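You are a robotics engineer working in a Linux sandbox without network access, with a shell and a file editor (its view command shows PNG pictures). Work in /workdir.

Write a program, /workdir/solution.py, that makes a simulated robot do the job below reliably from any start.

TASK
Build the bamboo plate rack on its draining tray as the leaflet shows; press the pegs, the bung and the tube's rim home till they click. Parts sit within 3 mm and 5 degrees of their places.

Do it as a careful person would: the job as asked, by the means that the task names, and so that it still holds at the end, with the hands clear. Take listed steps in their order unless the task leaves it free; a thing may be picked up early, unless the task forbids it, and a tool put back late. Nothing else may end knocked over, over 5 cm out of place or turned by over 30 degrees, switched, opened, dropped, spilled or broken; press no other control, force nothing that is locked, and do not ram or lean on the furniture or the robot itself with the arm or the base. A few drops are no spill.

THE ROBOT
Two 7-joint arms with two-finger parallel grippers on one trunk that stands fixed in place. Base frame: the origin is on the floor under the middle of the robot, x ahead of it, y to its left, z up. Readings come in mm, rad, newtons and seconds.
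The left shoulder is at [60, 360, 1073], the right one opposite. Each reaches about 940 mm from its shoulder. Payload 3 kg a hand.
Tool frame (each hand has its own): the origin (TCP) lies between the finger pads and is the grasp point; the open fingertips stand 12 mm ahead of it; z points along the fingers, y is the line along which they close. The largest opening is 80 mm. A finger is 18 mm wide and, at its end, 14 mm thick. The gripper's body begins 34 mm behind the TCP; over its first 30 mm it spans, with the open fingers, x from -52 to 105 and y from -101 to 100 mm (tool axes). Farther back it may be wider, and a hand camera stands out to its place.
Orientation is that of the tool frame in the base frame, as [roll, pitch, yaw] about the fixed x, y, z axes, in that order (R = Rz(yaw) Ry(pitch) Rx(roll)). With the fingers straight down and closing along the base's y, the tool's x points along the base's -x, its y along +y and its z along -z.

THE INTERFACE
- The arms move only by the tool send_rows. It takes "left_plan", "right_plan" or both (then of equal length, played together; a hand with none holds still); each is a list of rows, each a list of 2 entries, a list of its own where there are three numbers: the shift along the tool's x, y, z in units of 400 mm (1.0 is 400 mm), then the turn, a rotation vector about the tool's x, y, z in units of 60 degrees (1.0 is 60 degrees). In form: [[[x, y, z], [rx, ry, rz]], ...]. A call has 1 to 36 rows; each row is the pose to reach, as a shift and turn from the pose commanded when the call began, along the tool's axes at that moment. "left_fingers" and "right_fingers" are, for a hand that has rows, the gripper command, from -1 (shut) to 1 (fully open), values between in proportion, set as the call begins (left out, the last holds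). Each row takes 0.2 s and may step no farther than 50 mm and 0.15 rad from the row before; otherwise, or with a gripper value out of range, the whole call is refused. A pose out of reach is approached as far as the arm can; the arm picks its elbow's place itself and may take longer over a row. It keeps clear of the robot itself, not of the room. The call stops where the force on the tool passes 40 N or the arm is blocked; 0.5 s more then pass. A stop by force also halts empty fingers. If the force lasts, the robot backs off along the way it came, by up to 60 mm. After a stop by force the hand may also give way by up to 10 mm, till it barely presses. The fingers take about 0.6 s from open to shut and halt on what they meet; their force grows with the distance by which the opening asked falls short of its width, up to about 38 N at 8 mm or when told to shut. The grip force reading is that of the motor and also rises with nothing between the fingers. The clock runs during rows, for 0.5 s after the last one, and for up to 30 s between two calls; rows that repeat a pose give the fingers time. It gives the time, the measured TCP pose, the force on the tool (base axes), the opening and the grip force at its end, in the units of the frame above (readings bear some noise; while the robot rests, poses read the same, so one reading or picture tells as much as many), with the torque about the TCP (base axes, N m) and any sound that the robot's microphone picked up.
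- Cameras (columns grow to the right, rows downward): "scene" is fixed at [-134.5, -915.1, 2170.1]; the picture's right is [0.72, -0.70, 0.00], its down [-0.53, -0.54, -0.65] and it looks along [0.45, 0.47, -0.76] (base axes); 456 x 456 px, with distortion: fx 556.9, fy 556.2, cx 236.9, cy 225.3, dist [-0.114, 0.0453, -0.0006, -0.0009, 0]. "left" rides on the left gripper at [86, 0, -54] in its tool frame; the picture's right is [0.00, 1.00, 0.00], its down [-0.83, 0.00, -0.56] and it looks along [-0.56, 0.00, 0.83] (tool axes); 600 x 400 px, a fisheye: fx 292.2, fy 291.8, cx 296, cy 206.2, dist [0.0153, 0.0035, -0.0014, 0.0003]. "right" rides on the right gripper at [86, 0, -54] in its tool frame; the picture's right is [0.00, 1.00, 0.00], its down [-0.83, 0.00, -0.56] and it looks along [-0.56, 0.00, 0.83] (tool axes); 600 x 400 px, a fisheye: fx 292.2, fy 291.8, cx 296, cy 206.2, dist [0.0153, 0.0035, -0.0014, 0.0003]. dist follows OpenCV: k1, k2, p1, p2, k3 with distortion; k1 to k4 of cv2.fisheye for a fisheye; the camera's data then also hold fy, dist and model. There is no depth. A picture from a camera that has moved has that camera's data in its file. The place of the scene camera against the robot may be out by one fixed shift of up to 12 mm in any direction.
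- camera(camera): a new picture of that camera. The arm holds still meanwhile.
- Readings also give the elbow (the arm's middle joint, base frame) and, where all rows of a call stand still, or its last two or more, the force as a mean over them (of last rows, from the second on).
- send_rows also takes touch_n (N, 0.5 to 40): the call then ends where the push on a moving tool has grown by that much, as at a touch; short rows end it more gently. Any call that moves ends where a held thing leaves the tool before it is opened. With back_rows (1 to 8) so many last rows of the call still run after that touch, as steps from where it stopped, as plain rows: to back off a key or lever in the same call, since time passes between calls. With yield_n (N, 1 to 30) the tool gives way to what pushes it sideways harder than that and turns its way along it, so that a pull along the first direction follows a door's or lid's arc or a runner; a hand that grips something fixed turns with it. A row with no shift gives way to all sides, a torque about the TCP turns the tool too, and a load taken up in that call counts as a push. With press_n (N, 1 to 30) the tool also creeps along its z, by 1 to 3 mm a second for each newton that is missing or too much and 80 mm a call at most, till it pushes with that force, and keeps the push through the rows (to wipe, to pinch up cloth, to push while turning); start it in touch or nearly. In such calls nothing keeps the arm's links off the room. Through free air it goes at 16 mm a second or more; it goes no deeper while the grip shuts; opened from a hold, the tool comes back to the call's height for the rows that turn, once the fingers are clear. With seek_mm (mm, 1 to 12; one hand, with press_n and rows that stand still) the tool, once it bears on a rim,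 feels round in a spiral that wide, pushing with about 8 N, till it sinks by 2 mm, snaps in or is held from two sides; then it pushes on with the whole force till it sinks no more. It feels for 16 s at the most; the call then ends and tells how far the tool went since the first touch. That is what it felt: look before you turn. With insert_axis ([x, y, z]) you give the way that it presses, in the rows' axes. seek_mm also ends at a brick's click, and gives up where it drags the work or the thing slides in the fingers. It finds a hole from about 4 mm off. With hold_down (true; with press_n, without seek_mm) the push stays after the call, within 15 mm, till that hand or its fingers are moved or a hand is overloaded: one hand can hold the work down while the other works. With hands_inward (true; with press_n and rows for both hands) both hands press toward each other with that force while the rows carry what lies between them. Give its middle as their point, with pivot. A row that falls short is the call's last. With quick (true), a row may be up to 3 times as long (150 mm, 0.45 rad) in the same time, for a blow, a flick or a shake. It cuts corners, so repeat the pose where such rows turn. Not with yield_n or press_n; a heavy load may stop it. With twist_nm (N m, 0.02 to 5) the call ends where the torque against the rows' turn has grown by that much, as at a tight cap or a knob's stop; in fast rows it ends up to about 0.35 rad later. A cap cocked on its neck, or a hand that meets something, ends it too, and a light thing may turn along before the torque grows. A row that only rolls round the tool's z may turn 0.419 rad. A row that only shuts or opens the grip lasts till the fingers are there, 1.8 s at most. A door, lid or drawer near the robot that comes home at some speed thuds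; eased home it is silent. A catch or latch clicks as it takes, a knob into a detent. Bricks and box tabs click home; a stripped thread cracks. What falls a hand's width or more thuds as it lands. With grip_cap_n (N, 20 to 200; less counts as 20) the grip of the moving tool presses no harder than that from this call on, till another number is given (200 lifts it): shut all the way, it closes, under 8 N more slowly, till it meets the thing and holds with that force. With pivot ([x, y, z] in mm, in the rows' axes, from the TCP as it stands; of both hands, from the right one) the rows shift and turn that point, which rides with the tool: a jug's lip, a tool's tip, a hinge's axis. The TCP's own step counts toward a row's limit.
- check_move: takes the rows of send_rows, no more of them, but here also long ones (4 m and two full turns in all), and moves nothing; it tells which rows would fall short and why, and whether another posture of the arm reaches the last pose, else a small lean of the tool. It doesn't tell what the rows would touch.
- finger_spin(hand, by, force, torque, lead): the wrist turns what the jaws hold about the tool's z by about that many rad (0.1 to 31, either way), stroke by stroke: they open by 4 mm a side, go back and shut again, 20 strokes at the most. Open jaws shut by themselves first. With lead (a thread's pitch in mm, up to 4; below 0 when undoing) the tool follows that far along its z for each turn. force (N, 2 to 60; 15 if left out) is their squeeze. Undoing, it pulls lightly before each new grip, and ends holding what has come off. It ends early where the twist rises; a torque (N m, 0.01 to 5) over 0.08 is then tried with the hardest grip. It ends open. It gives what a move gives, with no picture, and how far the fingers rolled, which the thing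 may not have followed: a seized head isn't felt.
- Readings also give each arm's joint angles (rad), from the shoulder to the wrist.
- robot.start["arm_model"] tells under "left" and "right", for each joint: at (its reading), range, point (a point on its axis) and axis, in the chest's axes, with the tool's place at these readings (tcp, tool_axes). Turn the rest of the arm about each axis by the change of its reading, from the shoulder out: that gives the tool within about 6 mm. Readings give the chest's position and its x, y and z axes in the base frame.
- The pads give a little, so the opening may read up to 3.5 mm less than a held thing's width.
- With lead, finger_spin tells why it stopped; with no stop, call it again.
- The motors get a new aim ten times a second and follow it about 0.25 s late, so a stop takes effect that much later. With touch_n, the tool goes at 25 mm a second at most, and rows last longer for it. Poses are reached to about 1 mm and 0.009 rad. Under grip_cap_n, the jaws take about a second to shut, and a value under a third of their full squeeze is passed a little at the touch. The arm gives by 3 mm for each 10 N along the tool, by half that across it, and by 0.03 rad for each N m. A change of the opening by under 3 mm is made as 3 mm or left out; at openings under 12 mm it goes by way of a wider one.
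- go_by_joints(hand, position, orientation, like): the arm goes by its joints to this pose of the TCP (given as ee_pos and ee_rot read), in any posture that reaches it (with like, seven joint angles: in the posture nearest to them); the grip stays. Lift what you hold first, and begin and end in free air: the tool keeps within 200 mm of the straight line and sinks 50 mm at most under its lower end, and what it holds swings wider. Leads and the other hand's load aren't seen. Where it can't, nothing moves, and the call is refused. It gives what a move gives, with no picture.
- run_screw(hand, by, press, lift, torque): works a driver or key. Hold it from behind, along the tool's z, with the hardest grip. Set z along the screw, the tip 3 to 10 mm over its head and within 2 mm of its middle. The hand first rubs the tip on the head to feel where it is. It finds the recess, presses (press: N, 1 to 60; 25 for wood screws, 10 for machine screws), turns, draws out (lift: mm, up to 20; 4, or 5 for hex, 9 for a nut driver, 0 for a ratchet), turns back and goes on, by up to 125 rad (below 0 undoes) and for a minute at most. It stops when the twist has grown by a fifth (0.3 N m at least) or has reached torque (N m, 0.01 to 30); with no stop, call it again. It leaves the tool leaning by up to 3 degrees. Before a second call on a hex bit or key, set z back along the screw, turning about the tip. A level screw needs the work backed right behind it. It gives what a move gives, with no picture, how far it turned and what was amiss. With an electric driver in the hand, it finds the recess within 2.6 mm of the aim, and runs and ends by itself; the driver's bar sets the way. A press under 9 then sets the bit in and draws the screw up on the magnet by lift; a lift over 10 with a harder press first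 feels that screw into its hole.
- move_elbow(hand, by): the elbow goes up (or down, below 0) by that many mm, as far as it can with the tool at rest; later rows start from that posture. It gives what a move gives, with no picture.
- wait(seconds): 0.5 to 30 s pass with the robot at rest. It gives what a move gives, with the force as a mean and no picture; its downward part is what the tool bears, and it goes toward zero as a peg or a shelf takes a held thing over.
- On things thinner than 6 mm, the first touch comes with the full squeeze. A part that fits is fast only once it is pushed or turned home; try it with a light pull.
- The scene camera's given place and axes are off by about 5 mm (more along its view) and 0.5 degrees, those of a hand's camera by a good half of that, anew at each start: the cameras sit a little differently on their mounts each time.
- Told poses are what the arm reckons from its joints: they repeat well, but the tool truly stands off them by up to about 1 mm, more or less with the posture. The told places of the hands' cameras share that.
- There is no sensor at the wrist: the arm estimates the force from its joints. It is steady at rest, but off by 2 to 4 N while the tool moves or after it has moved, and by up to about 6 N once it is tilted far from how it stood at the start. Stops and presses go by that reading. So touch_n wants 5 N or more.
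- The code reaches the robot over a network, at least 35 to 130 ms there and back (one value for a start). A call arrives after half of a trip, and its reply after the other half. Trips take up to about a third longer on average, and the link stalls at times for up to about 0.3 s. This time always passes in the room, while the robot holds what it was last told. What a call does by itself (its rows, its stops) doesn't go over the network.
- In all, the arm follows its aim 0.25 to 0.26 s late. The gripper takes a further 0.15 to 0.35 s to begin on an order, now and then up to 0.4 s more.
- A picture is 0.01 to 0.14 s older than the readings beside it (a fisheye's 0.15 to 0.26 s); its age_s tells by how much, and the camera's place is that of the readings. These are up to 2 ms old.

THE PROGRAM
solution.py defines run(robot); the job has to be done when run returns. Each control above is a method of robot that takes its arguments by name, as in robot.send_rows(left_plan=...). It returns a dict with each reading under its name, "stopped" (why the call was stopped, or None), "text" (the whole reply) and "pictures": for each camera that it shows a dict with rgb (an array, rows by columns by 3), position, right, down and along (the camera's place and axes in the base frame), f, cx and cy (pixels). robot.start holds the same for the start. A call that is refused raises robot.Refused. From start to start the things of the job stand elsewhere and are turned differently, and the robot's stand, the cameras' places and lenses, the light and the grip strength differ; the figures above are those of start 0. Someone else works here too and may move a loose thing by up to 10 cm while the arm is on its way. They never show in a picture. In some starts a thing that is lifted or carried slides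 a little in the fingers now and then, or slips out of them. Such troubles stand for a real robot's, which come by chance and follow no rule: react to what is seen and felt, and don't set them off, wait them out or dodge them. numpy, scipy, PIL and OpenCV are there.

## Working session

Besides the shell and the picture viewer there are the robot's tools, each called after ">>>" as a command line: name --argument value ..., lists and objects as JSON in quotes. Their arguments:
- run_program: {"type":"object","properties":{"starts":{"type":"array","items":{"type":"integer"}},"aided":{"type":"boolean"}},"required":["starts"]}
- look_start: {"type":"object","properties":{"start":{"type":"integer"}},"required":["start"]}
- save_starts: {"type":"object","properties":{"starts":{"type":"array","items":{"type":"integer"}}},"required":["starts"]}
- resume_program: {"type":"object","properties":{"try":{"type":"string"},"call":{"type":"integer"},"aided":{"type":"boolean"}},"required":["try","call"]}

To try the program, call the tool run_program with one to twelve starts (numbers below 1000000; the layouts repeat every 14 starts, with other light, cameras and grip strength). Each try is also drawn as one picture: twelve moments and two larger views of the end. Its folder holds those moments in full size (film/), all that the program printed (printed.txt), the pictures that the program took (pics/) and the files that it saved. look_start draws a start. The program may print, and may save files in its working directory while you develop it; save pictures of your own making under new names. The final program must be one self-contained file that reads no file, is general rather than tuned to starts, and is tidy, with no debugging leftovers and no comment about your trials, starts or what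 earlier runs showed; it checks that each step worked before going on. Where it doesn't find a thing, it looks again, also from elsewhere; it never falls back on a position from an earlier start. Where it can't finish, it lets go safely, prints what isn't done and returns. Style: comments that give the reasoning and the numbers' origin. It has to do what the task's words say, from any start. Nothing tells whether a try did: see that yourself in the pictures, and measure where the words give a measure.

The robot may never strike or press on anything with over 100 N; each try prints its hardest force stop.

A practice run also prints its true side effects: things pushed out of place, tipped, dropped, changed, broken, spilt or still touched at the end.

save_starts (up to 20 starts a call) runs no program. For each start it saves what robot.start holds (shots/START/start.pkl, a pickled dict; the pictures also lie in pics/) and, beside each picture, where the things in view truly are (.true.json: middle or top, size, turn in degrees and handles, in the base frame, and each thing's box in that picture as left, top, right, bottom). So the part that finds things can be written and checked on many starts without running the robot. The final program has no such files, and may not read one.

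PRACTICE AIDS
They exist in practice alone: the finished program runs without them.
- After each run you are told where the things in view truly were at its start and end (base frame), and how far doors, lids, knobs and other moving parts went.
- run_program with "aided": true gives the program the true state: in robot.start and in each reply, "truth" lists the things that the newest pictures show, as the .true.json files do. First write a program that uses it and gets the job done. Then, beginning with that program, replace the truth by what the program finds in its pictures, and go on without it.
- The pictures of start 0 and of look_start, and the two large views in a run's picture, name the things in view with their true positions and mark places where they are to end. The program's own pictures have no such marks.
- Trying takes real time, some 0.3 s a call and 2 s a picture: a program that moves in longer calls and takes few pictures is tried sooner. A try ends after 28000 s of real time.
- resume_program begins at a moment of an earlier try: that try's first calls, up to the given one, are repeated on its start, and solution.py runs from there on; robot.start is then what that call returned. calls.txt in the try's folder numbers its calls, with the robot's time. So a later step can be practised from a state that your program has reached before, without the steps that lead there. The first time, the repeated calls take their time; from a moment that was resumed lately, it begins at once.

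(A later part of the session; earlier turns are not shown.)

```bash
cd /workdir && cat src/f_job.py | sed -n 346,700p
```

```text
    def tool_for(self, plan, height, askew=0.0):
        """The tool pose that holds the load this high above where it is to be let go."""
        return raised(release_pose(plan.goal), height) @ pose_of(yaw=askew) @ plan.put @ inverse(self.load.local)

    def height_over(self, plan):
        return (self.load.pose - release_pose(plan.goal) @ plan.put)[2, 3]

    def let_go(self, plan):
        part, self.load = self.load, None
        part.attach(plan.goal.parent)
        part.pose = plan.goal.pose
        plan.arm.set_fingers(plan.width + GRIPS[part.kind].play)
        self.rise(plan.arm, LOOK_HEIGHT)

    def set_down(self, plan):
        """Lower the load till it touches the table."""
        arm = plan.arm
        with arm.trying(self.tool_for(plan, 0)):
            self.travel(arm, self.tool_for(plan, 24))
            self.refit_load(arm.picture())
            self.feel(arm, arm.line(arm.aim, self.tool_for(plan, 4), step=3)
                      + arm.line(self.tool_for(plan, 4), self.tool_for(plan, -10), step=1.2), touch_n=6)
        note("down", self.load.kind, self.height_over(plan), miss_of(self.load.pose, plan.goal.pose))
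        self.let_go(plan)

    def viewpoint(self, plan):
        """A pose beside the seat from which a picture tells most about both the load and the seat."""
        arm, part, seat = plan.arm, self.load, plan.goal
        # The arm ignores turns under half a degree, so a bar arrives turned by more and is then turned true.
        above = self.tool_for(plan, GRIPS[part.kind].entry + 24, askew=1.5 * (part.kind in BARS))
        views = [shifted(above, 30 * (seat.pose @ pose_of(yaw=angle))[:3, 0])
                 for angle in ((90, 270) if part.kind in BARS else range(0, 360, 45))]
        costs = []
        for view, room, reach in zip(views, self.room_on(arm, views), arm.posture(np.array(views))[0]):
            picture, load = arm.last_picture.foreseen(view), Thing(part.kind, view @ part.local)
            scene = self.all_but(part) + [load]
            doubts = (doubt(picture, pinched(load, view), scene, load.pose[:3, 3]),
                      doubt(picture, lying_flat(seat.parent, 3, 1), scene, seat.pose[:3, 3]))
            note("   view", doubts, room, reach)
            costs.append(np.log(np.hypot(*doubts)) - min(room, HEADROOM) / 10 - min(reach, 30) / 20)
        return views[np.argmin(costs)]

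    def take_aim(self, plan):
        """Find how the load sits in the fingers, and how its seat lies to it."""
        arm, part, seat = plan.arm, self.load, plan.goal
        self.travel(arm, self.viewpoint(plan))
        picture = arm.picture()
        if not self.refit([picture], self.tray):
            raise Trouble("the tray is not where it was", self.tray)
        self.refit_load(picture)
        self.sight(picture, seat)
        # The height in the fingers is known better from the grasp than from a picture, unless the part has slid.
        slide = (arm.tool @ inverse(self.hold) @ pose_of(part.shape.middle))[2, 3] - part.middle[2]
        if abs(slide) < 3:
            part.pose = raised(part.pose, slide)
        entry = GRIPS[part.kind].entry
        self.go(arm, arm.line(arm.aim, self.tool_for(plan, entry + 24), step=12))
        if part.kind not in BARS:  # these fit more tightly
            self.feel(arm, arm.line(arm.aim, self.tool_for(plan, entry + 8), step=4), settle=2, touch_n=10)
            self.sight(arm.picture(), seat)

    def tap(self, plan, offset):
        """Lower the load till it touches, this far off the seat's middle; returns its height."""
        arm, entry = plan.arm, GRIPS[self.load.kind].entry
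        above = shifted(self.tool_for(plan, entry + 3), offset)
        clear = raised(arm.aim, max(above[2, 3] - arm.aim[2, 3], 0))
        if not self.feel(arm, arm.line(arm.aim, clear, 4) + arm.line(clear, above, 4), settle=1, touch_n=12):
            arm.aim = arm.tool  # what the joints' friction has left undone is added to the next rows
            self.feel(arm, arm.line(above, raised(above, -entry - 7), step=1.1), touch_n=7)
        note("tap", self.load.kind, self.height_over(plan), offset[:2], (self.load.pose - release_pose(plan.goal) @ plan.put)[:2, 3])
        return self.height_over(plan)

    def has_slid(self, above):
        """Take in that the load touched this much higher than it should; tells whether that calls for a new look."""
        surprise = abs(above) > 1.8
        self.felt_slide |= surprise
        above = max(above, -2)  # nothing slides up, so it must have missed what it was to touch
        self.load.pose, self.hold = raised(self.load.pose, -above), raised(self.hold, above)
        return surprise

    def probe(self, plan, taps):
        """Lower the load into its seat. Where it lands on the edge, lift it and try a little aside.

        Tapping drags nothing along and can't lever the part round in the pads, as feeling along the edge could.
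        """
        arm, kind, grip = plan.arm, self.load.kind, GRIPS[self.load.kind]
        # A first tap on the rail's top, beside the hole, tells how far down a peg reaches.
        if kind == "peg" and self.has_slid(self.tap(plan, 6 * plan.goal.parent.pose[:3, 1]) - grip.entry - 0.4):
            return False
        for count in range(taps):
            # A sunflower spiral, as close as the seats are wide: they take a part that is up to 0.8 mm off.
            height = self.tap(plan, pose_of(yaw=137.5 * count)[:3, 0] * np.sqrt(count) * 0.75)
            if height > grip.entry + 2.5:
                return not self.has_slid(height - grip.entry)
            if kind == "peg" and grip.within < height < grip.entry - 0.4:  # caught in the hole's mouth
                self.seek(arm, 2)
                note("sought", kind, self.height_over(plan))
            if -4 < self.height_over(plan) < grip.within:
                return True
        return False

    def insert(self, plan):
        for taps in (6, 10, 16):
            self.take_aim(plan)
            if self.probe(plan, taps):
                return
            self.rise(plan.arm, GRIPS[self.load.kind].entry + 10 - self.height_over(plan), step=6)
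        raise Trouble(f"the {self.load.kind} does not go in")

    def press(self, arm, part, home, forces):
        """Press a part down, no harder than it takes; tells whether it is home, as it is with the tool at that pose."""
        for force in forces:
            # The arm gives by 0.3 mm a newton, and the stop comes a quarter of a second late.
            depth = max((arm.tool - home)[2, 3], 0) + 0.6 * force + 3
            self.feel(arm, arm.line(arm.aim, raised(arm.aim, -depth), step=1.2), touch_n=force)
            height = (arm.tool - home)[2, 3]
            note("pressed", part.kind, force, height, self.link.clicks)
            if self.link.clicks and part.kind in PRESSED:
                self.clicked.add(part)
                return True
            # Only bung and rim are sure to click: a peg stays silent in a hole that is not its own.
            if part.kind not in ("bung", "rim") and -4 < height < 2.5:
                return True
        return False

    def push(self, part, seat, forces, offsets=(0,)):
        """Press on the top of a part that lies in its seat, with the fingertips; tells whether it is home."""
        opening = 46.0 * (part.kind == "rim")  # which is pressed on its ring
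        arm, home = plan_push(self.arms, seat, offsets, opening, self.all_but(part))
        if not arm:
            raise Trouble(f"there is no room to press the {part.kind} down")
        self.travel(arm, raised(home, 25), opening)
        is_home = self.press(arm, part, home, forces)
        if part.kind in BARS and not is_home:  # an end that has stayed on an edge is rubbed about till it drops in
            self.seek(arm, 4)
            note("sought", part.kind, (arm.tool - home)[2, 3])
            is_home = self.press(arm, part, home, forces)
        self.rise(arm, LOOK_HEIGHT)
        return is_home

    def feels_seated(self, part, seat):
        """Touch both ends of a bar: one that has stayed on a bracket, or out of its notch, stands 5 mm high or more."""
        tops = {"foot": (62, 15), "rail": (90, 54, 18)}.get(part.kind)  # clear of notches and holes
        return not tops or all(self.push(part, seat, (8,), sign * np.array(tops)) for sign in (-1, 1))

    def drag(self, part):
        """Draw a part that no hand can take into the open, with the shut fingers pressing on it."""
        arm, tool, shift = plan_drag(self.arms, part, self.all_but(part), self.table)
        note("drag", part.kind, arm and (arm.side, arm.angles(tool), tool[:3, 3], shift))
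        if not arm:
            raise Trouble(f"no hand can take the {part.kind}")
        self.travel(arm, raised(tool, 25), 0)
        self.feel(arm, arm.line(arm.aim, raised(tool, -10), step=1.2), touch_n=6)
        pressed = raised(arm.aim, -2.5)  # the arm gives, which makes some 10 N
        self.feel(arm, arm.through([arm.aim, pressed, shifted(pressed, shift)], 4), touch_n=30)
        part.pose = shifted(part.pose, (arm.tool - pressed)[:3, 3] * [1, 1, 0])

    def pull_tray(self):
        """Slide the tray nearer by its wall, if it stands too far off."""
        arm, hold, shift = plan_pull(self.arms, self.tray, self.tray_origin, self.scene, self.table)
        if not arm:
            return
        note("pull", arm.side, shift, hold[:3, 3])
        self.travel(arm, raised(self.tray.pose @ hold, LOOK_HEIGHT), WALL_OPENING)
        self.still_there(arm, self.tray)
        self.grasp(arm, self.tray.pose @ hold, WALL_WIDTH)
        self.feel(arm, arm.line(arm.aim, shifted(arm.aim, shift), step=4), touch_n=15)
        self.tray.pose = shifted(self.tray.pose, (arm.tool - self.tray.pose @ hold)[:3, 3] * [1, 1, 0])
        arm.set_fingers(WALL_OPENING)
        self.rise(arm, LOOK_HEIGHT)
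        self.still_there(arm, self.tray)

    def empty_hand(self):
        """Set aside what the hand holds, and lift the hand clear."""
        arm = self.load.parent if self.load else self.working
        if arm and arm.twisted:
            self.park(arm)
        elif arm and not self.load:
            self.rise(arm, LOOK_HEIGHT)
        if self.load:
            plan = plan_aside(self.arms, self.load, self.all_but(self.load), self.table)
            if not plan.arm:
                raise Trouble(f"there is no room to put the {self.load.kind} down")
            self.set_down(plan)

    # -- the leaflet's steps --------------------------------------------------

    def put_in(self, plan):
        """Put the load into its seat, press it home where it has to click, and make sure of that."""
        arm, part = plan.arm, self.load
        self.link.clicks = 0
        self.insert(plan)
        # Pegs click at 15 N, bung and rim mostly at 24. Harder than that a part would slide up in the fingers.
        is_home = part.kind in PRESSED and self.press(arm, part, self.tool_for(plan, 0), (15, 24))
        self.let_go(plan)
        if part.kind == "sieve":  # it can hardly be seen in the socket
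            is_home = self.push(part, part, (10,))
        elif part.kind in PRESSED:
            is_home = is_home or self.push(part, part, (24, 36))
        else:
            is_home = self.looks_seated(arm, part) and self.feels_seated(part, part)
        if not is_home:
            raise Trouble(f"the {part.kind} does not sit right")

    def sort_out(self, doubtful, seat):
        """Empty the hand and find out where a thing is; tells whether it turns out to be in the seat."""
        self.empty_hand()
        may_be_in_socket = doubtful.kind == seat.kind == "sieve" and strays_by(doubtful, seat) < 40
        if may_be_in_socket and self.push(doubtful, seat, (10,)):
            doubtful.pose = seat.pose
        else:
            self.find_again(doubtful)
        if doubtful.kind != seat.kind or seat.kind in PRESSED:
            return False
        seated = strays_by(doubtful, seat) < 2.5 and self.feels_seated(doubtful, seat)
        doubtful.attach(seat.parent if seated else None)
        return seated

    def install(self, seat, parts):
        """Bring one of the parts to the seat, and return it. After any trouble: empty the hand, look, start afresh."""
        troubles, part, doubtful = 0, None, None
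        for arm in self.arms:
            arm.failures = []
        for _ in range(MOST_MOVES):
            try:
                if doubtful and self.sort_out(doubtful, seat):
                    return doubtful
                doubtful = None
                if seat.kind in BARS + ("bung",):  # once pegs stand, no hand gets at the tray's wall
                    self.pull_tray()
                plans = {part: plan_step(self.arms, part, seat, self.scene, self.table) for part in parts}
                part = min(plans, key=lambda part: plans[part].cost)
                plan, parts = plans[part], [part]
                if not plan.arm:
                    doubtful = part
                    self.drag(part)
                    continue
                note("plan", part.kind, plan.arm.side, plan.cost, plan.arm.angles(part.pose @ plan.pick @ plan.hold),
                     plan.arm.angles(plan.goal.pose @ plan.put @ plan.hold), plan.hold[:3, 3], plan.goal.middle, plan.goal.pose[2, :3], plan.goal.parent is not None)
                was_upright = not turns_to_go(part.kind, part.pose)
                self.take(part, plan)
                if plan.goal.parent:
                    with plan.arm.trying(self.tool_for(plan, 0)):
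                        self.put_in(plan)
                    return part
                self.set_down(plan)
                doubtful = None if was_upright else part  # one that was turned may have rolled or tipped
            except Trouble as trouble:
                note("TROUBLE", trouble)
                troubles += 1
                if troubles > MOST_TROUBLES:
                    raise
                doubtful = trouble.thing or doubtful or part or self.tray
        raise Trouble(f"the {seat.kind} can't be brought to its place")

    def loose(self, kind):
        return [thing for thing in self.all_but(self.tray) if thing.kind == kind]

    def mount(self, kind, base, yaw=0.0):
        """Fill all seats of this kind on the base; returns the parts."""
        parts = []
        for local in SEATS[kind]:
            parts.append(self.install(Thing(kind, base.pose @ local @ pose_of(yaw=yaw), parent=base), self.loose(kind)))
            self.fitted.append(kind)
        return parts

    def fill(self, rail):
        """Press five pegs home. A peg clicks in one hole only and slides through freely in the others.

        The holder keeps them in the order of the holes, but neither it nor the rail shows from which end.
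        So a peg that stays silent is moved on, and each click or silence tells more about the order.
        """
        seats = [Thing("peg", rail.pose @ local, parent=rail) for local in SEATS["peg"]]
        orders, silent, stray = [seats, seats[::-1]], set(), None
        free = sorted(seats, key=lambda seat: -np.linalg.norm(seat.middle - self.arms[1].shoulder))
        while free:
            pairs = [(seat, peg) for seat in free for peg in ([stray] if stray else self.loose("peg"))
                     if (seat, peg) not in silent]
            pairs = [(seat, peg) for seat, peg in pairs
                     if any(order[self.columns[peg]] is seat for order in orders)] or pairs
            if not pairs:
                raise Trouble("a peg clicks in none of the free holes")
            seat = pairs[0][0]
            peg = self.install(seat, [peg for other, peg in pairs if other is seat])
            clicked = peg in self.clicked
            note("PEG", self.columns[peg], seats.index(seat), clicked)
            orders = [order for order in orders if (order[self.columns[peg]] is seat) == clicked]
            stray = None if clicked else peg
            if clicked:
                free.remove(seat)
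                self.fitted.append("peg")
            else:
                silent.add((seat, peg))

    def build(self):
        """The leaflet's steps, in their order."""
        self.mount("bung", self.tray)
        self.mount("foot", self.tray)
        for rail in self.mount("rail", self.tray):
            self.fill(rail)
        self.mount("sieve", self.tray)
        tube, = self.mount("tube", self.tray)
        self.mount("rim", tube, yaw_of(self.tray.pose) - yaw_of(tube.pose))  # with its bar along the tray

    def withdraw(self):
        """Leave both hands empty and clear of the work."""
        for _ in range(3):
            with contextlib.suppress(Trouble):
                self.empty_hand()
                break
        if self.load:  # with no place to put it, it is lowered on to whatever lies under it
            arm, self.load = self.load.parent, None
            arm.follow(arm.line(arm.aim, raised(arm.aim, TABLE_Z - arm.aim[2, 3]), step=2), touch_n=6)
            arm.set_fingers(min(arm.gap + 10, FULL_OPENING))
            self.rise(arm, LOOK_HEIGHT)
        if self.working:
            self.park(self.working)


def run(robot):
    job = Job(robot)
    try:
        job.survey()
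        job.build()
    except Trouble as trouble:
        missing = Counter(COUNTS, peg=len(HOLDER_HOLES)) - Counter(job.fitted + ["holder"])
        print(f"Not finished: {trouble}.")
        print("Still to be fitted:", ", ".join(f"{count} x {kind}" for kind, count in missing.items()))
    else:
        print("The rack is built.")
    try:
        job.withdraw()
    except Trouble as trouble:
        print("The hands could not be moved clear:", trouble)
```

```bash
cd /workdir && cat src/e_plan.py
```

```text
# ----------------------------------------------------------------------------
# Planning: which hand takes a part, and how, so that it can also put it down.
# ----------------------------------------------------------------------------

# width: across the jaws; play: how much wider they open on the way in and out; tip: of the fingers above the part's
# underside; period: the turn after which it fits its seat again; entry: how far it sinks into the seat before release;
# within: a height over that place that it gets under only inside the seat, past any bevel or step at the edge.
Grip = namedtuple("Grip", "width play tip period entry within")
GRIPS = {
    "foot": Grip(20.0, 18.0, 8.0, 180, BRACKET_TOP - TRAY_FLOOR, 2.3),
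    "rail": Grip(22.0, 20.0, 6.0, 180, FOOT_HEIGHT - FOOT_NOTCH_FLOOR + RAIL_NOTCH, 4.5),
    "peg": Grip(13.0, 8.0, 50.0, 15, TENON, 8.4),
    "bung": Grip(21.0, 17.0, 9.5, 15, BUNG_STEM, 4.5),
    "sieve": Grip(54.0, 14.0, 4.0, 15, 3.0, 1.8),
    "tube": Grip(54.0, 18.0, 80.0, 15, SOCKET_TOP - TRAY_FLOOR - SIEVE_HEIGHT, 4.5),
    "rim": Grip(59.6, 14.4, 2.0, 180, RIM_SKIRT, 5.0),
}
# The fingers don't fit into the socket beside the sieve, so it sinks the rest of the way by itself.
SIEVE_FALL = SOCKET_TOP - TRAY_FLOOR - GRIPS["sieve"].entry
TILTS = (0.0, 20.0, 27.0, 34.0, 40.0, 45.0, 50.0)
MOST_TILT = 53.0  # beyond it the hand's body meets the table
LOOK_HEIGHT = 45.0  # of the tool above a grasp, for the picture before it
DETOUR = 2.0  # the cost of putting a part down on the way and taking it anew

# hold: the tool in the part's frame; pick and put: how the part leans in the jaws, from how it lay and from its goal.
Plan = namedtuple("Plan", "cost arm hold width pick goal put")
NO_PLAN = Plan(np.inf, *[None] * 6)


def cheapest(plans):
    return min([NO_PLAN, *plans], key=lambda plan: plan.cost)


def shortfall(value, least, wish):
    """0 at the wish and above, 1 at the least that will do, endless below it."""
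    return np.where(value < least, np.inf, np.maximum((wish - value) / (wish - least), 0) ** 2)


def hand_for(kind, width=None):
    """The room that the hand takes up as it opens and closes on a part."""
    return hand_points(width or GRIPS[kind].width, GRIPS[kind].play)


def rate_hand(tools, hand, scene):
    """How tight the room is for the hand's points at each of these poses."""
    world, is_tip = apply_all(tools, hand), hand[:, 2] > -10
    tips, body = world[:, is_tip], world[:, ~is_tip]
    # The fingertips have to work close over the table and the rack. Heights are known to 1 mm, places only to 3.
    rack = [thing for thing in scene if thing.lineage()[-1].kind == "tray" and thing.kind != "peg"]
    under = np.minimum(clearance(tips, 0, rack, 1.0), tips[..., 2].min(axis=1) - TABLE_Z)
    beside = clearance(tips + 3 * UP, 0, rack, 4.5)
    room = np.min([clearance(tips, 0, [thing for thing in scene if thing not in rack], 12.0),
                   clearance(body, 2, scene, 12.0), body[..., 2].min(axis=1) - TABLE_Z], axis=0)
    able = (under >= 0.5) & (-tools[:, 2, 2] >= np.cos(np.radians(MOST_TILT)))
    return np.where(able, shortfall(room, 2.5, 12) + 3 * shortfall(beside, 0.5, 4.5), np.inf)


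def rate(arm, tools, hand, scene):
    """How awkward each tool pose is for the arm, among these things."""
    shape, tools = tools.shape[:-2], tools.reshape(-1, 4, 4)
    cost = np.zeros(len(tools))
    for poses in (raised(tools, LOOK_HEIGHT), tools):
        reach, bend, roll, balls = arm.posture(poses)
        cost = np.maximum(cost, shortfall(reach, 4, 30) + shortfall(bend, 5, 35) + shortfall(roll, 22, 45))
    marks = np.array([(0, -25, 0), (0, 25, 0), (0, 0, -40)])
    for failed in arm.failures:  # what did not work once is better tried some other way
        apart = np.linalg.norm(apply_all(tools - failed, marks), axis=-1).max(axis=1)
        cost += np.exp(-(apart / 25) ** 2)
    able = np.isfinite(cost)
    cost[able] += (rate_hand(tools[able], hand, scene)
                   + shortfall(clearance(balls[able], WRIST_RADIUS, scene, 12.0), 2.5, 12))
    return cost.reshape(shape)


def rate_own_room(kind, holds, wish):
    """How near the hand's body comes to the part that it holds."""
    points = hand_points(GRIPS[kind].width)
    return shortfall(clearance(apply_all(holds, points[points[:, 2] < -30]), 0, [Thing(kind, np.eye(4))]), 3, wish)


def resting_places(kind, posture, yaws, scene, table):
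    """Free places on the table for a part in this posture, and how cramped or near the edge each is."""
    spots = itertools.product(range(540, 861, 40), range(-560, 561, 40), yaws)
    places = np.array([pose_of((x, y, 0), yaw) for x, y, yaw in spots]) @ posture
    points = SHAPES[kind].points
    points = apply_all(places, points[::len(points) // 40])
    costs = (shortfall(clearance(points, 0, scene, 130.0), 22, 130)
             + shortfall(inside(table, points).min(axis=1), 20, 130))
    return places[np.isfinite(costs)], costs[np.isfinite(costs)]


# -- upright parts ------------------------------------------------------------


def tip_depth(tilt):
    """How far the fingers' lowest corner (12 mm ahead, 9 mm aside) lies under the TCP."""
    return 12 * np.cos(np.radians(tilt)) + 9 * np.abs(np.sin(np.radians(tilt)))


@functools.cache
def holds_of(kind):
    """Tool poses in the part's frame (by yaw, then all the rest), and how much less good each is."""
    offsets = np.arange(-90, 91, 15) if kind == "rail" else (-62, -15, 0, 15, 62) if kind == "foot" else [0]
    # With the camera lowered the seat is seen poorly; but a peg wedged in among others may leave no choice.
    choices = list(itertools.product(TILTS + (-20.0,) * (kind == "peg"), offsets))
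    holds = np.array([tool_pose((offset, 0, GRIPS[kind].tip + tip_depth(tilt)), 0, tilt) for tilt, offset in choices])
    costs = np.array([0.3 * (tilt / 45) ** 2 + 0.5 * (offset / 90) ** 2 + 1.5 * (tilt < 0) for tilt, offset in choices])
    turns = np.array([pose_of(yaw=yaw) for yaw in range(0, 360, 180 if kind in BARS else 15)])
    return turns[:, None] @ holds, costs + rate_own_room(kind, holds, 6)


def rolls_of(kind):
    """A bar at the end of the reach may be taken or set down leaning: 12 degrees gain 40 mm.

    So leaning, a foot has 0.9 mm to spare between its brackets, a rail only 0.4 in its notches.
    """
    angles = (0, -6, 6, -12, 12) if kind in BARS else (0,)
    rolls = [pose_of((0, 0, 3 + 10 * abs(np.sin(np.radians(angle)))), roll=angle) @ pose_of((0, 0, -3))
             for angle in angles]
    return np.array(rolls), (np.array(angles) / (7 if kind == "rail" else 10)) ** 2


def rate_holds(arm, kind, pose, holds, scene):
    """The cost of each hold on a part at this pose, and the best roll for it."""
    rolls, costs = rolls_of(kind)
    rated = rate(arm, pose @ rolls[:, None, None] @ holds, hand_for(kind), scene)
    rated += costs[:, None, None]
    return rated.min(axis=0), rolls[rated.argmin(axis=0)]


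def rate_picks(arms, kind, pose, scene):
    """For each arm and hold, the cost of taking a part from this pose, and the roll to take it with."""
    holds, costs = holds_of(kind)
    rated = {arm: rate_holds(arm, kind, pose, holds, scene) for arm in arms}
    return {arm: (picks + costs, rolls) for arm, (picks, rolls) in rated.items()}


def release_pose(goal):
    return raised(goal.pose, SIEVE_FALL * (goal.kind == "sieve" and goal.parent is not None))


def rate_puts(arms, goal, scene):
    """The same for setting a part down."""
    return {arm: rate_holds(arm, goal.kind, release_pose(goal), holds_of(goal.kind)[0], scene) for arm in arms}


def least_of(rated):
    return min(costs.min() for costs, _ in rated.values())


def combine(part, picks, goal, puts):
    """The best plan from these costs. The part may arrive turned by any multiple of its period."""
    holds, grip, plans = holds_of(part.kind)[0], GRIPS[part.kind], []
    for arm, turn in itertools.product(picks, range(0, 360, grip.period)):
        put_costs, put_rolls = (np.roll(values, -turn * len(holds) // 360, axis=0) for values in puts[arm])
        spin = pose_of(yaw=turn)
        total = picks[arm][0] + put_costs + abs(wrapped(yaw_of(goal.pose @ spin) - yaw_of(part.pose))) / 5000
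        best = np.unravel_index(total.argmin(), total.shape)
        turned_goal = Thing(part.kind, goal.pose @ spin, parent=goal.parent)
        plans.append(Plan(total[best], arm, holds[best], grip.width, picks[arm][1][best],
                          turned_goal, inverse(spin) @ put_rolls[best] @ spin))
    return cheapest(plans)


def plan_move(arms, part, seat, scene, table):
    """How to take an upright part, and where to: its seat, or a resting place if no one hold serves both ends."""
    kind = part.kind
    picks, puts = rate_picks(arms, kind, part.pose, scene), rate_puts(arms, seat, scene)
    best = combine(part, picks, seat, puts)
    least = DETOUR + least_of(picks) + least_of(puts)
    if np.isinf(least_of(puts)):
        raise Trouble(f"no hand can get at the {kind}'s place")
    if kind == "peg" or best.cost <= least:  # a peg does not stand safely by itself
        return best
    yaws = range(0, 180, 30) if kind in BARS else range(0, 180, 60) if kind == "rim" else (0,)
    places, _ = resting_places(kind, raised(np.eye(4), TABLE_Z), yaws, scene, table)
    # Both arms reach best in the middle of the table's near side.
    for pose in sorted(places, key=lambda pose: np.hypot(pose[0, 3] - 500, pose[1, 3]))[:60]:
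        rest = Thing(kind, pose)
        first = combine(part, picks, rest, rate_puts(arms, rest, scene))
        if first.cost + DETOUR < best.cost:
            second = combine(rest, rate_picks(arms, kind, pose, scene), seat, puts)
            best = cheapest([best, first._replace(cost=first.cost + DETOUR + second.cost)])
        if best.cost < least + 0.5:
            break
    return best


# -- fallen parts -------------------------------------------------------------
# Near the table the hand can tilt by some 45 degrees either way about the line that the jaws close along,
# but hardly at all about any other. So a part is righted by quarter turns about that line.

PAD = np.array(list(itertools.product(range(-7, 8, 2), [0], range(-10, 11, 2))), float)  # 2 mm inside its edges


def turns_to_go(kind, pose):
    """How many quarter turns a part is from upright; a bar on its side or back has to go by way of its end."""
    along, _, up = pose[2, :3]
    half_way = abs(along) > 0.7 if kind in BARS else up > -0.7
    return 0 if up > 0.7 else 1 if half_way else 2


def laid(kind, closing):
    """The part's pose with its middle at the origin, its axis along x, and this direction in it along y."""
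    pose, axis = np.eye(4), AXES[kind]
    closing = unit(closing - axis * (closing @ axis))
    pose[:3, :3] = axis, closing, np.cross(axis, closing)
    return pose @ pose_of(-SHAPES[kind].middle)


def closings_of(part):
    """The directions in a part that the jaws could close along, as it lies."""
    up = part.pose[2, :3]
    if part.kind in BARS:
        return [direction for direction in np.vstack([np.eye(3)[1:], -np.eye(3)[1:]]) if abs(direction @ up) < 0.75]
    # A lying one may be taken with the hand rolled by up to 35 degrees about it, which gains reach.
    angles = np.arctan2(up[1], up[0]) + np.radians(np.add.outer((0, 180), (0, 30, 55, 70, 90, 110, 125, 150))).ravel()
    return [direction for direction in np.c_[np.cos(angles), np.sin(angles), 0 * angles] if abs(direction @ up) < 0.6]


def pinches(kind, closing, width, pose):
    """The holds along this closing direction that clear the table at this pose, and how poorly each holds."""
    frame, half = laid(kind, closing), np.ptp(SHAPES[kind].points @ AXES[kind]) / 2
    step = max(3, half / 6)
    spots = itertools.product(np.arange(-6, 7) * step, [0], range(-15, 16, 3))
    spots = np.array([pose_of(spot) for spot in spots])
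    holds = inverse(frame) @ spots[:, None] @ np.array([tool_pose((0, 0, 0), 0, tilt) for tilt in range(0, 360, 5)])
    holds = holds[-(pose @ holds)[..., 2, 2] > np.cos(np.radians(MOST_TILT))]
    part = Thing(kind, np.eye(4))
    touch = np.all([distance_to(part, apply_all(holds, PAD + (0, side * (width / 2 - 0.1), 0))) < 0.01
                    for side in (-1, 1)], axis=0)
    # A long patch in the middle of the pads holds best, and best of all near the part's middle.
    shares = touch / np.maximum(touch.sum(axis=1, keepdims=True), 1)
    centres = shares @ PAD
    length = np.sqrt(12 * np.maximum(shares @ np.sum(PAD ** 2, axis=1) - np.sum(centres ** 2, axis=1), 0))
    costs = (shortfall(length, 5, 18) + 0.5 * np.sum(centres ** 2, axis=1) / 10 ** 2
             + 0.5 * ((frame @ holds)[:, 0, 3] / 90) ** 2)
    holds, costs = holds[np.isfinite(costs)], costs[np.isfinite(costs)]
    costs += 2 * rate_own_room(kind, holds, 18)  # the hand must not brush a bar that stands on its end
    able = np.isfinite(costs + rate_hand(pose @ holds, hand_for(kind, width), []))
    return holds[able], costs[able]


def postures_of(kind, closing):
    """Each way to set a part down over the origin with this direction level: its pose, its lean, and the cost."""
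    shape = SHAPES[kind]
    for quarter in range(4):
        pose = rested(kind, pose_of(pitch=90 * quarter) @ laid(kind, closing))
        # A small, low part rights itself from a lean; the bung, which tips soonest, from 24 degrees.
        squat = kind not in BARS + ("peg",) and np.ptp(apply(pose, shape.points)[:, 2]) < 25
        for lean in (0, -6, 6, -12, 12) if squat else (0,):
            leaning = rested(kind, turned(pose, pose_of(pitch=lean), (0, 0, TABLE_Z)))
            yield pose, inverse(pose) @ leaning, 2 * DETOUR * (1 + turns_to_go(kind, pose)) + abs(lean) / 20


def turns_of(part):
    """Each way to close the jaws on a part: width, the lean they give it, holds, and the postures to leave it in.

    With each posture come its lean and the cost of each hold, as far as the table alone decides that.
    """
    kind = part.kind
    for closing in closings_of(part):
        width = np.ptp(part.shape.points @ closing) if kind in BARS else GRIPS[kind].width
        direction = part.pose[:3, :3] @ closing
        # The jaws may close level on a bar that leans sideways; they turn it as they do.
        slope = np.arcsin(direction[2])
        for angle in (0, slope) if kind in BARS and abs(slope) > 0.05 else (0,):
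            pose = turned(part.pose, from_twist(np.r_[0, 0, 0, angle * unit(np.cross(UP, direction))]), part.middle)
            holds, costs = pinches(kind, closing, width, pose)
            if len(holds):
                yield width, inverse(part.pose) @ pose, holds, [
                    (posture, lean, costs + abs(angle) + abs(slope) + cost
                     + rate_hand(posture @ lean @ holds, hand_for(kind, width), []))
                    for posture, lean, cost in postures_of(kind, closing)]


def find_rest(arms, plan, part, scene, table):
    """Complete a plan, whose goal is as yet a posture over the origin, with a roomy place near by."""
    kind, hand = part.kind, hand_for(part.kind, plan.width)
    places, costs = resting_places(kind, plan.goal.pose, range(0, 360, 30), scene, table)
    costs += np.linalg.norm(places[:, :2, 3] - part.middle[:2], axis=1) / 600
    costs += rate(plan.arm, places @ plan.put @ plan.hold, hand, scene)
    for failed in plan.arm.failures:  # something unseen may stand there
        costs += 2 * np.exp(-(np.linalg.norm(places[:, :2, 3] - failed[:2, 3], axis=1) / 120) ** 2)
    if not np.isfinite(costs).any():
        return NO_PLAN
    best = np.argsort(costs)[:300]
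    places, costs, to_go = places[best], costs[best], turns_to_go(kind, plan.goal.pose)
    if to_go:  # a hand has to be able to turn it further from there
        onward = [holds[rated.argmin()] for _, _, holds, endings in turns_of(plan.goal) for posture, _, rated in endings
                  if turns_to_go(kind, posture) < to_go and np.isfinite(rated).any()]
        retakes = [rate(arm, places @ hold, hand, scene) for arm in arms for hold in onward]
        costs += np.min(retakes, axis=0) if retakes else np.inf
    return plan._replace(cost=plan.cost + costs.min(), goal=Thing(kind, places[costs.argmin()]))


def plan_turn(arms, part, scene, table):
    """Take a part however it lies, and set it down in the open, a quarter turn nearer to upright if that can be."""
    plans = {}
    for (width, pick, holds, endings), arm in itertools.product(turns_of(part), arms):
        picks = rate(arm, part.pose @ pick @ holds, hand_for(part.kind, width), scene)
        for posture, lean, costs in endings:
            best = (picks + costs).argmin()
            plan = Plan(picks[best] + costs[best], arm, holds[best], width, pick, Thing(part.kind, posture), lean)
            key = arm, turns_to_go(part.kind, posture)
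            plans[key] = cheapest([plans.get(key, NO_PLAN), plan])
    best = NO_PLAN
    for plan in sorted(plans.values(), key=lambda plan: plan.cost):
        if plan.cost < best.cost:
            best = cheapest([best, find_rest(arms, plan, part, scene, table)])
    return best


def plan_aside(arms, part, scene, table):
    """Where to set down a part that is already in the hand."""
    arm, hold = part.parent, inverse(part.local)
    closing = np.round(hold[:3, 1]) if part.kind in BARS else hold[:3, 1]
    plans = [Plan(cost, arm, hold, arm.gap, None, Thing(part.kind, posture), lean)
             for posture, lean, cost in postures_of(part.kind, closing)]
    return cheapest(find_rest(arms, plan, part, scene, table) for plan in plans)


def plan_step(arms, part, seat, scene, table):
    """The next move that brings a part nearer to its seat."""
    scene = [thing for thing in scene if thing is not part]
    plan = NO_PLAN if turns_to_go(part.kind, part.pose) else plan_move(arms, part, seat, scene, table)
    return plan if plan.arm else plan_turn(arms, part, scene, table)


# -- pressing and sliding -----------------------------------------------------


def pressing_on(spot):
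    """Tool poses with the fingertips bearing on a spot from above, and how much less good each is."""
    choices = np.array(list(itertools.product(range(0, 360, 15), TILTS)))
    # A tilted finger bears with its lower edge.
    tools = [tool_pose(spot, yaw, tilt) @ pose_of((9 * (tilt > 0), 0, -12)) for yaw, tilt in choices]
    return np.array(tools), (choices[:, 1] / 45) ** 2


def plan_push(arms, seat, offsets, opening, scene):
    """An arm, and the tool pose at which its fingertips would bear on the top of a part in this seat.

    Of the offsets along the part, the first will be used if it can be.
    """
    best = (np.inf, None, None)
    for (rank, offset), arm in itertools.product(enumerate(offsets), arms):
        tools, costs = pressing_on(apply(seat.pose, (offset, 0, seat.shape.high[2])))
        costs += 3 * rank + rate(arm, tools, hand_points(opening), scene)
        costs += np.linalg.norm(tools - arm.tool, axis=1) @ [0.05, 0.05, 0.05, 1 / 300]  # from where the hand is
        best = min(best, (costs.min(), arm, tools[costs.argmin()]), key=lambda entry: entry[0])
    return best[1:]


def plan_drag(arms, part, scene, table):
    """How to draw a part that no hand can take to where one can, by its top: arm, tool pose and shift."""
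    points, best = part.points, (np.inf, None, None, None)
    holds = [(width, pick @ hold) for width, pick, holds, _ in turns_of(part) for hold in holds]
    if np.ptp(points[:, 2]) > 60 or not holds:  # a tall one would only fall over
        return best[1:]
    hand = hand_for(part.kind, max(width for width, _ in holds))
    grasps = part.pose @ np.array([holds[index][1] for index in RANDOM.permutation(len(holds))[:300]])
    tops = points[points[:, 2] > points[:, 2].max() - 0.5]
    middle, presses = tops.mean(axis=0), []
    for spot in [middle, *(middle + 0.8 * (RANDOM.permutation(tops)[:6] - middle))]:
        tools, costs = pressing_on(spot)  # the farther from its middle, the more it will swing round
        presses += zip(costs / 3 + np.linalg.norm(spot - middle) / 60, tools)
    costs, tools = map(np.array, zip(*presses))
    starts = {arm: costs + rate(arm, tools, hand_points(0), scene) for arm in arms}
    for length, heading in itertools.product((25, 50, 80, 120), range(0, 360, 20)):
        shift = apply(pose_of(yaw=heading), (length, 0, 0))
        on_way = points + np.linspace(2 * UP, shift + 2 * UP, length // 4)[1:, None]
        if clearance(on_way, 0, scene).min() < -1 or inside(table, points + shift).min() < 0:
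            continue
        cost = length / 60 + min(rate(arm, shifted(grasps, shift), hand, scene).min() for arm in arms)
        for arm in arms if cost < best[0] else ():
            few = np.argsort(starts[arm])[:100]
            rated = cost + starts[arm][few] + rate(arm, shifted(tools[few], shift), hand_points(0), scene)
            best = min(best, (rated.min(), arm, tools[few[rated.argmin()]], shift), key=lambda entry: entry[0])
    return best[1:]


WALL_WIDTH, WALL_OPENING = 3.0, 16.0


def wall_holds():
    """Pinches of the tray's wall away from brackets, boss and socket, the fingertips 1.5 mm over its floor."""
    x, y = np.array(TRAY_HALF) - WALL_WIDTH / 2
    spots = [(along, sign * y, 0) for along in (-90, -40, 10) for sign in (-1, 1)] + [(-x, 0, 90), (x, -20, 90)]
    return np.array([tool_pose((x, y, TRAY_FLOOR + 1.5 + tip_depth(tilt)), yaw + turn, tilt)
                     for (x, y, yaw), turn, tilt in itertools.product(spots, (0, 180), (0, 20, 34))])


def reach_cost(arms, pose):
    """How awkward the worst seat would be with the tray at this pose. The hand brings the sieve past the pegs."""
    tray = Thing("tray", pose)
    pegs = [Thing("peg", pose @ rail @ peg) for rail in SEATS["rail"] for peg in SEATS["peg"]]
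    return max(least_of(rate_puts(arms, Thing(kind, pose @ seat, parent=tray), [tray] + pegs * (kind == "sieve")))
               for kind in ("bung", "foot", "rail", "sieve") for seat in SEATS[kind])


def plan_pull(arms, tray, origin, scene, table):
    """A short, free slide of the tray that brings all seats into easy reach, if one is needed: arm, hold and shift."""
    best = (reach_cost(arms, tray.pose), None, None, None)
    if best[0] < 1.2:
        return best[1:]
    others, tools = [thing for thing in scene if tray not in thing.lineage()], tray.pose @ wall_holds()
    hand = hand_points(WALL_OPENING)
    starts = {arm: rate(arm, tools, hand, [thing for thing in scene if thing is not tray]) for arm in arms}
    for length, heading in itertools.product((32, 47, 60, 80), range(135, 226, 15)):
        shift = apply(pose_of(yaw=heading), (length, 0, 0))
        # If it can be helped, the tray stays within 5 cm of where it was found.
        cost = (length / 100) ** 2 + 3 * (np.linalg.norm(tray.middle + shift - origin) > 50)
        on_way = [Thing("tray", shifted(tray.pose, share * shift)) for share in (0.5, 1)]
        if (cost >= best[0] or inside(table, on_way[-1].points).min() < 5
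                or any(overlaps(thing, others, depth=-4.0) for thing in on_way)):
            continue
        cost += reach_cost(arms, on_way[-1].pose)
        for arm in arms if cost < best[0] else ():
            rated = cost + np.maximum(starts[arm], rate(arm, shifted(tools, shift), hand, others))
            best = min(best, (rated.min(), arm, wall_holds()[rated.argmin()], shift), key=lambda entry: entry[0])
    return best[1:]
```

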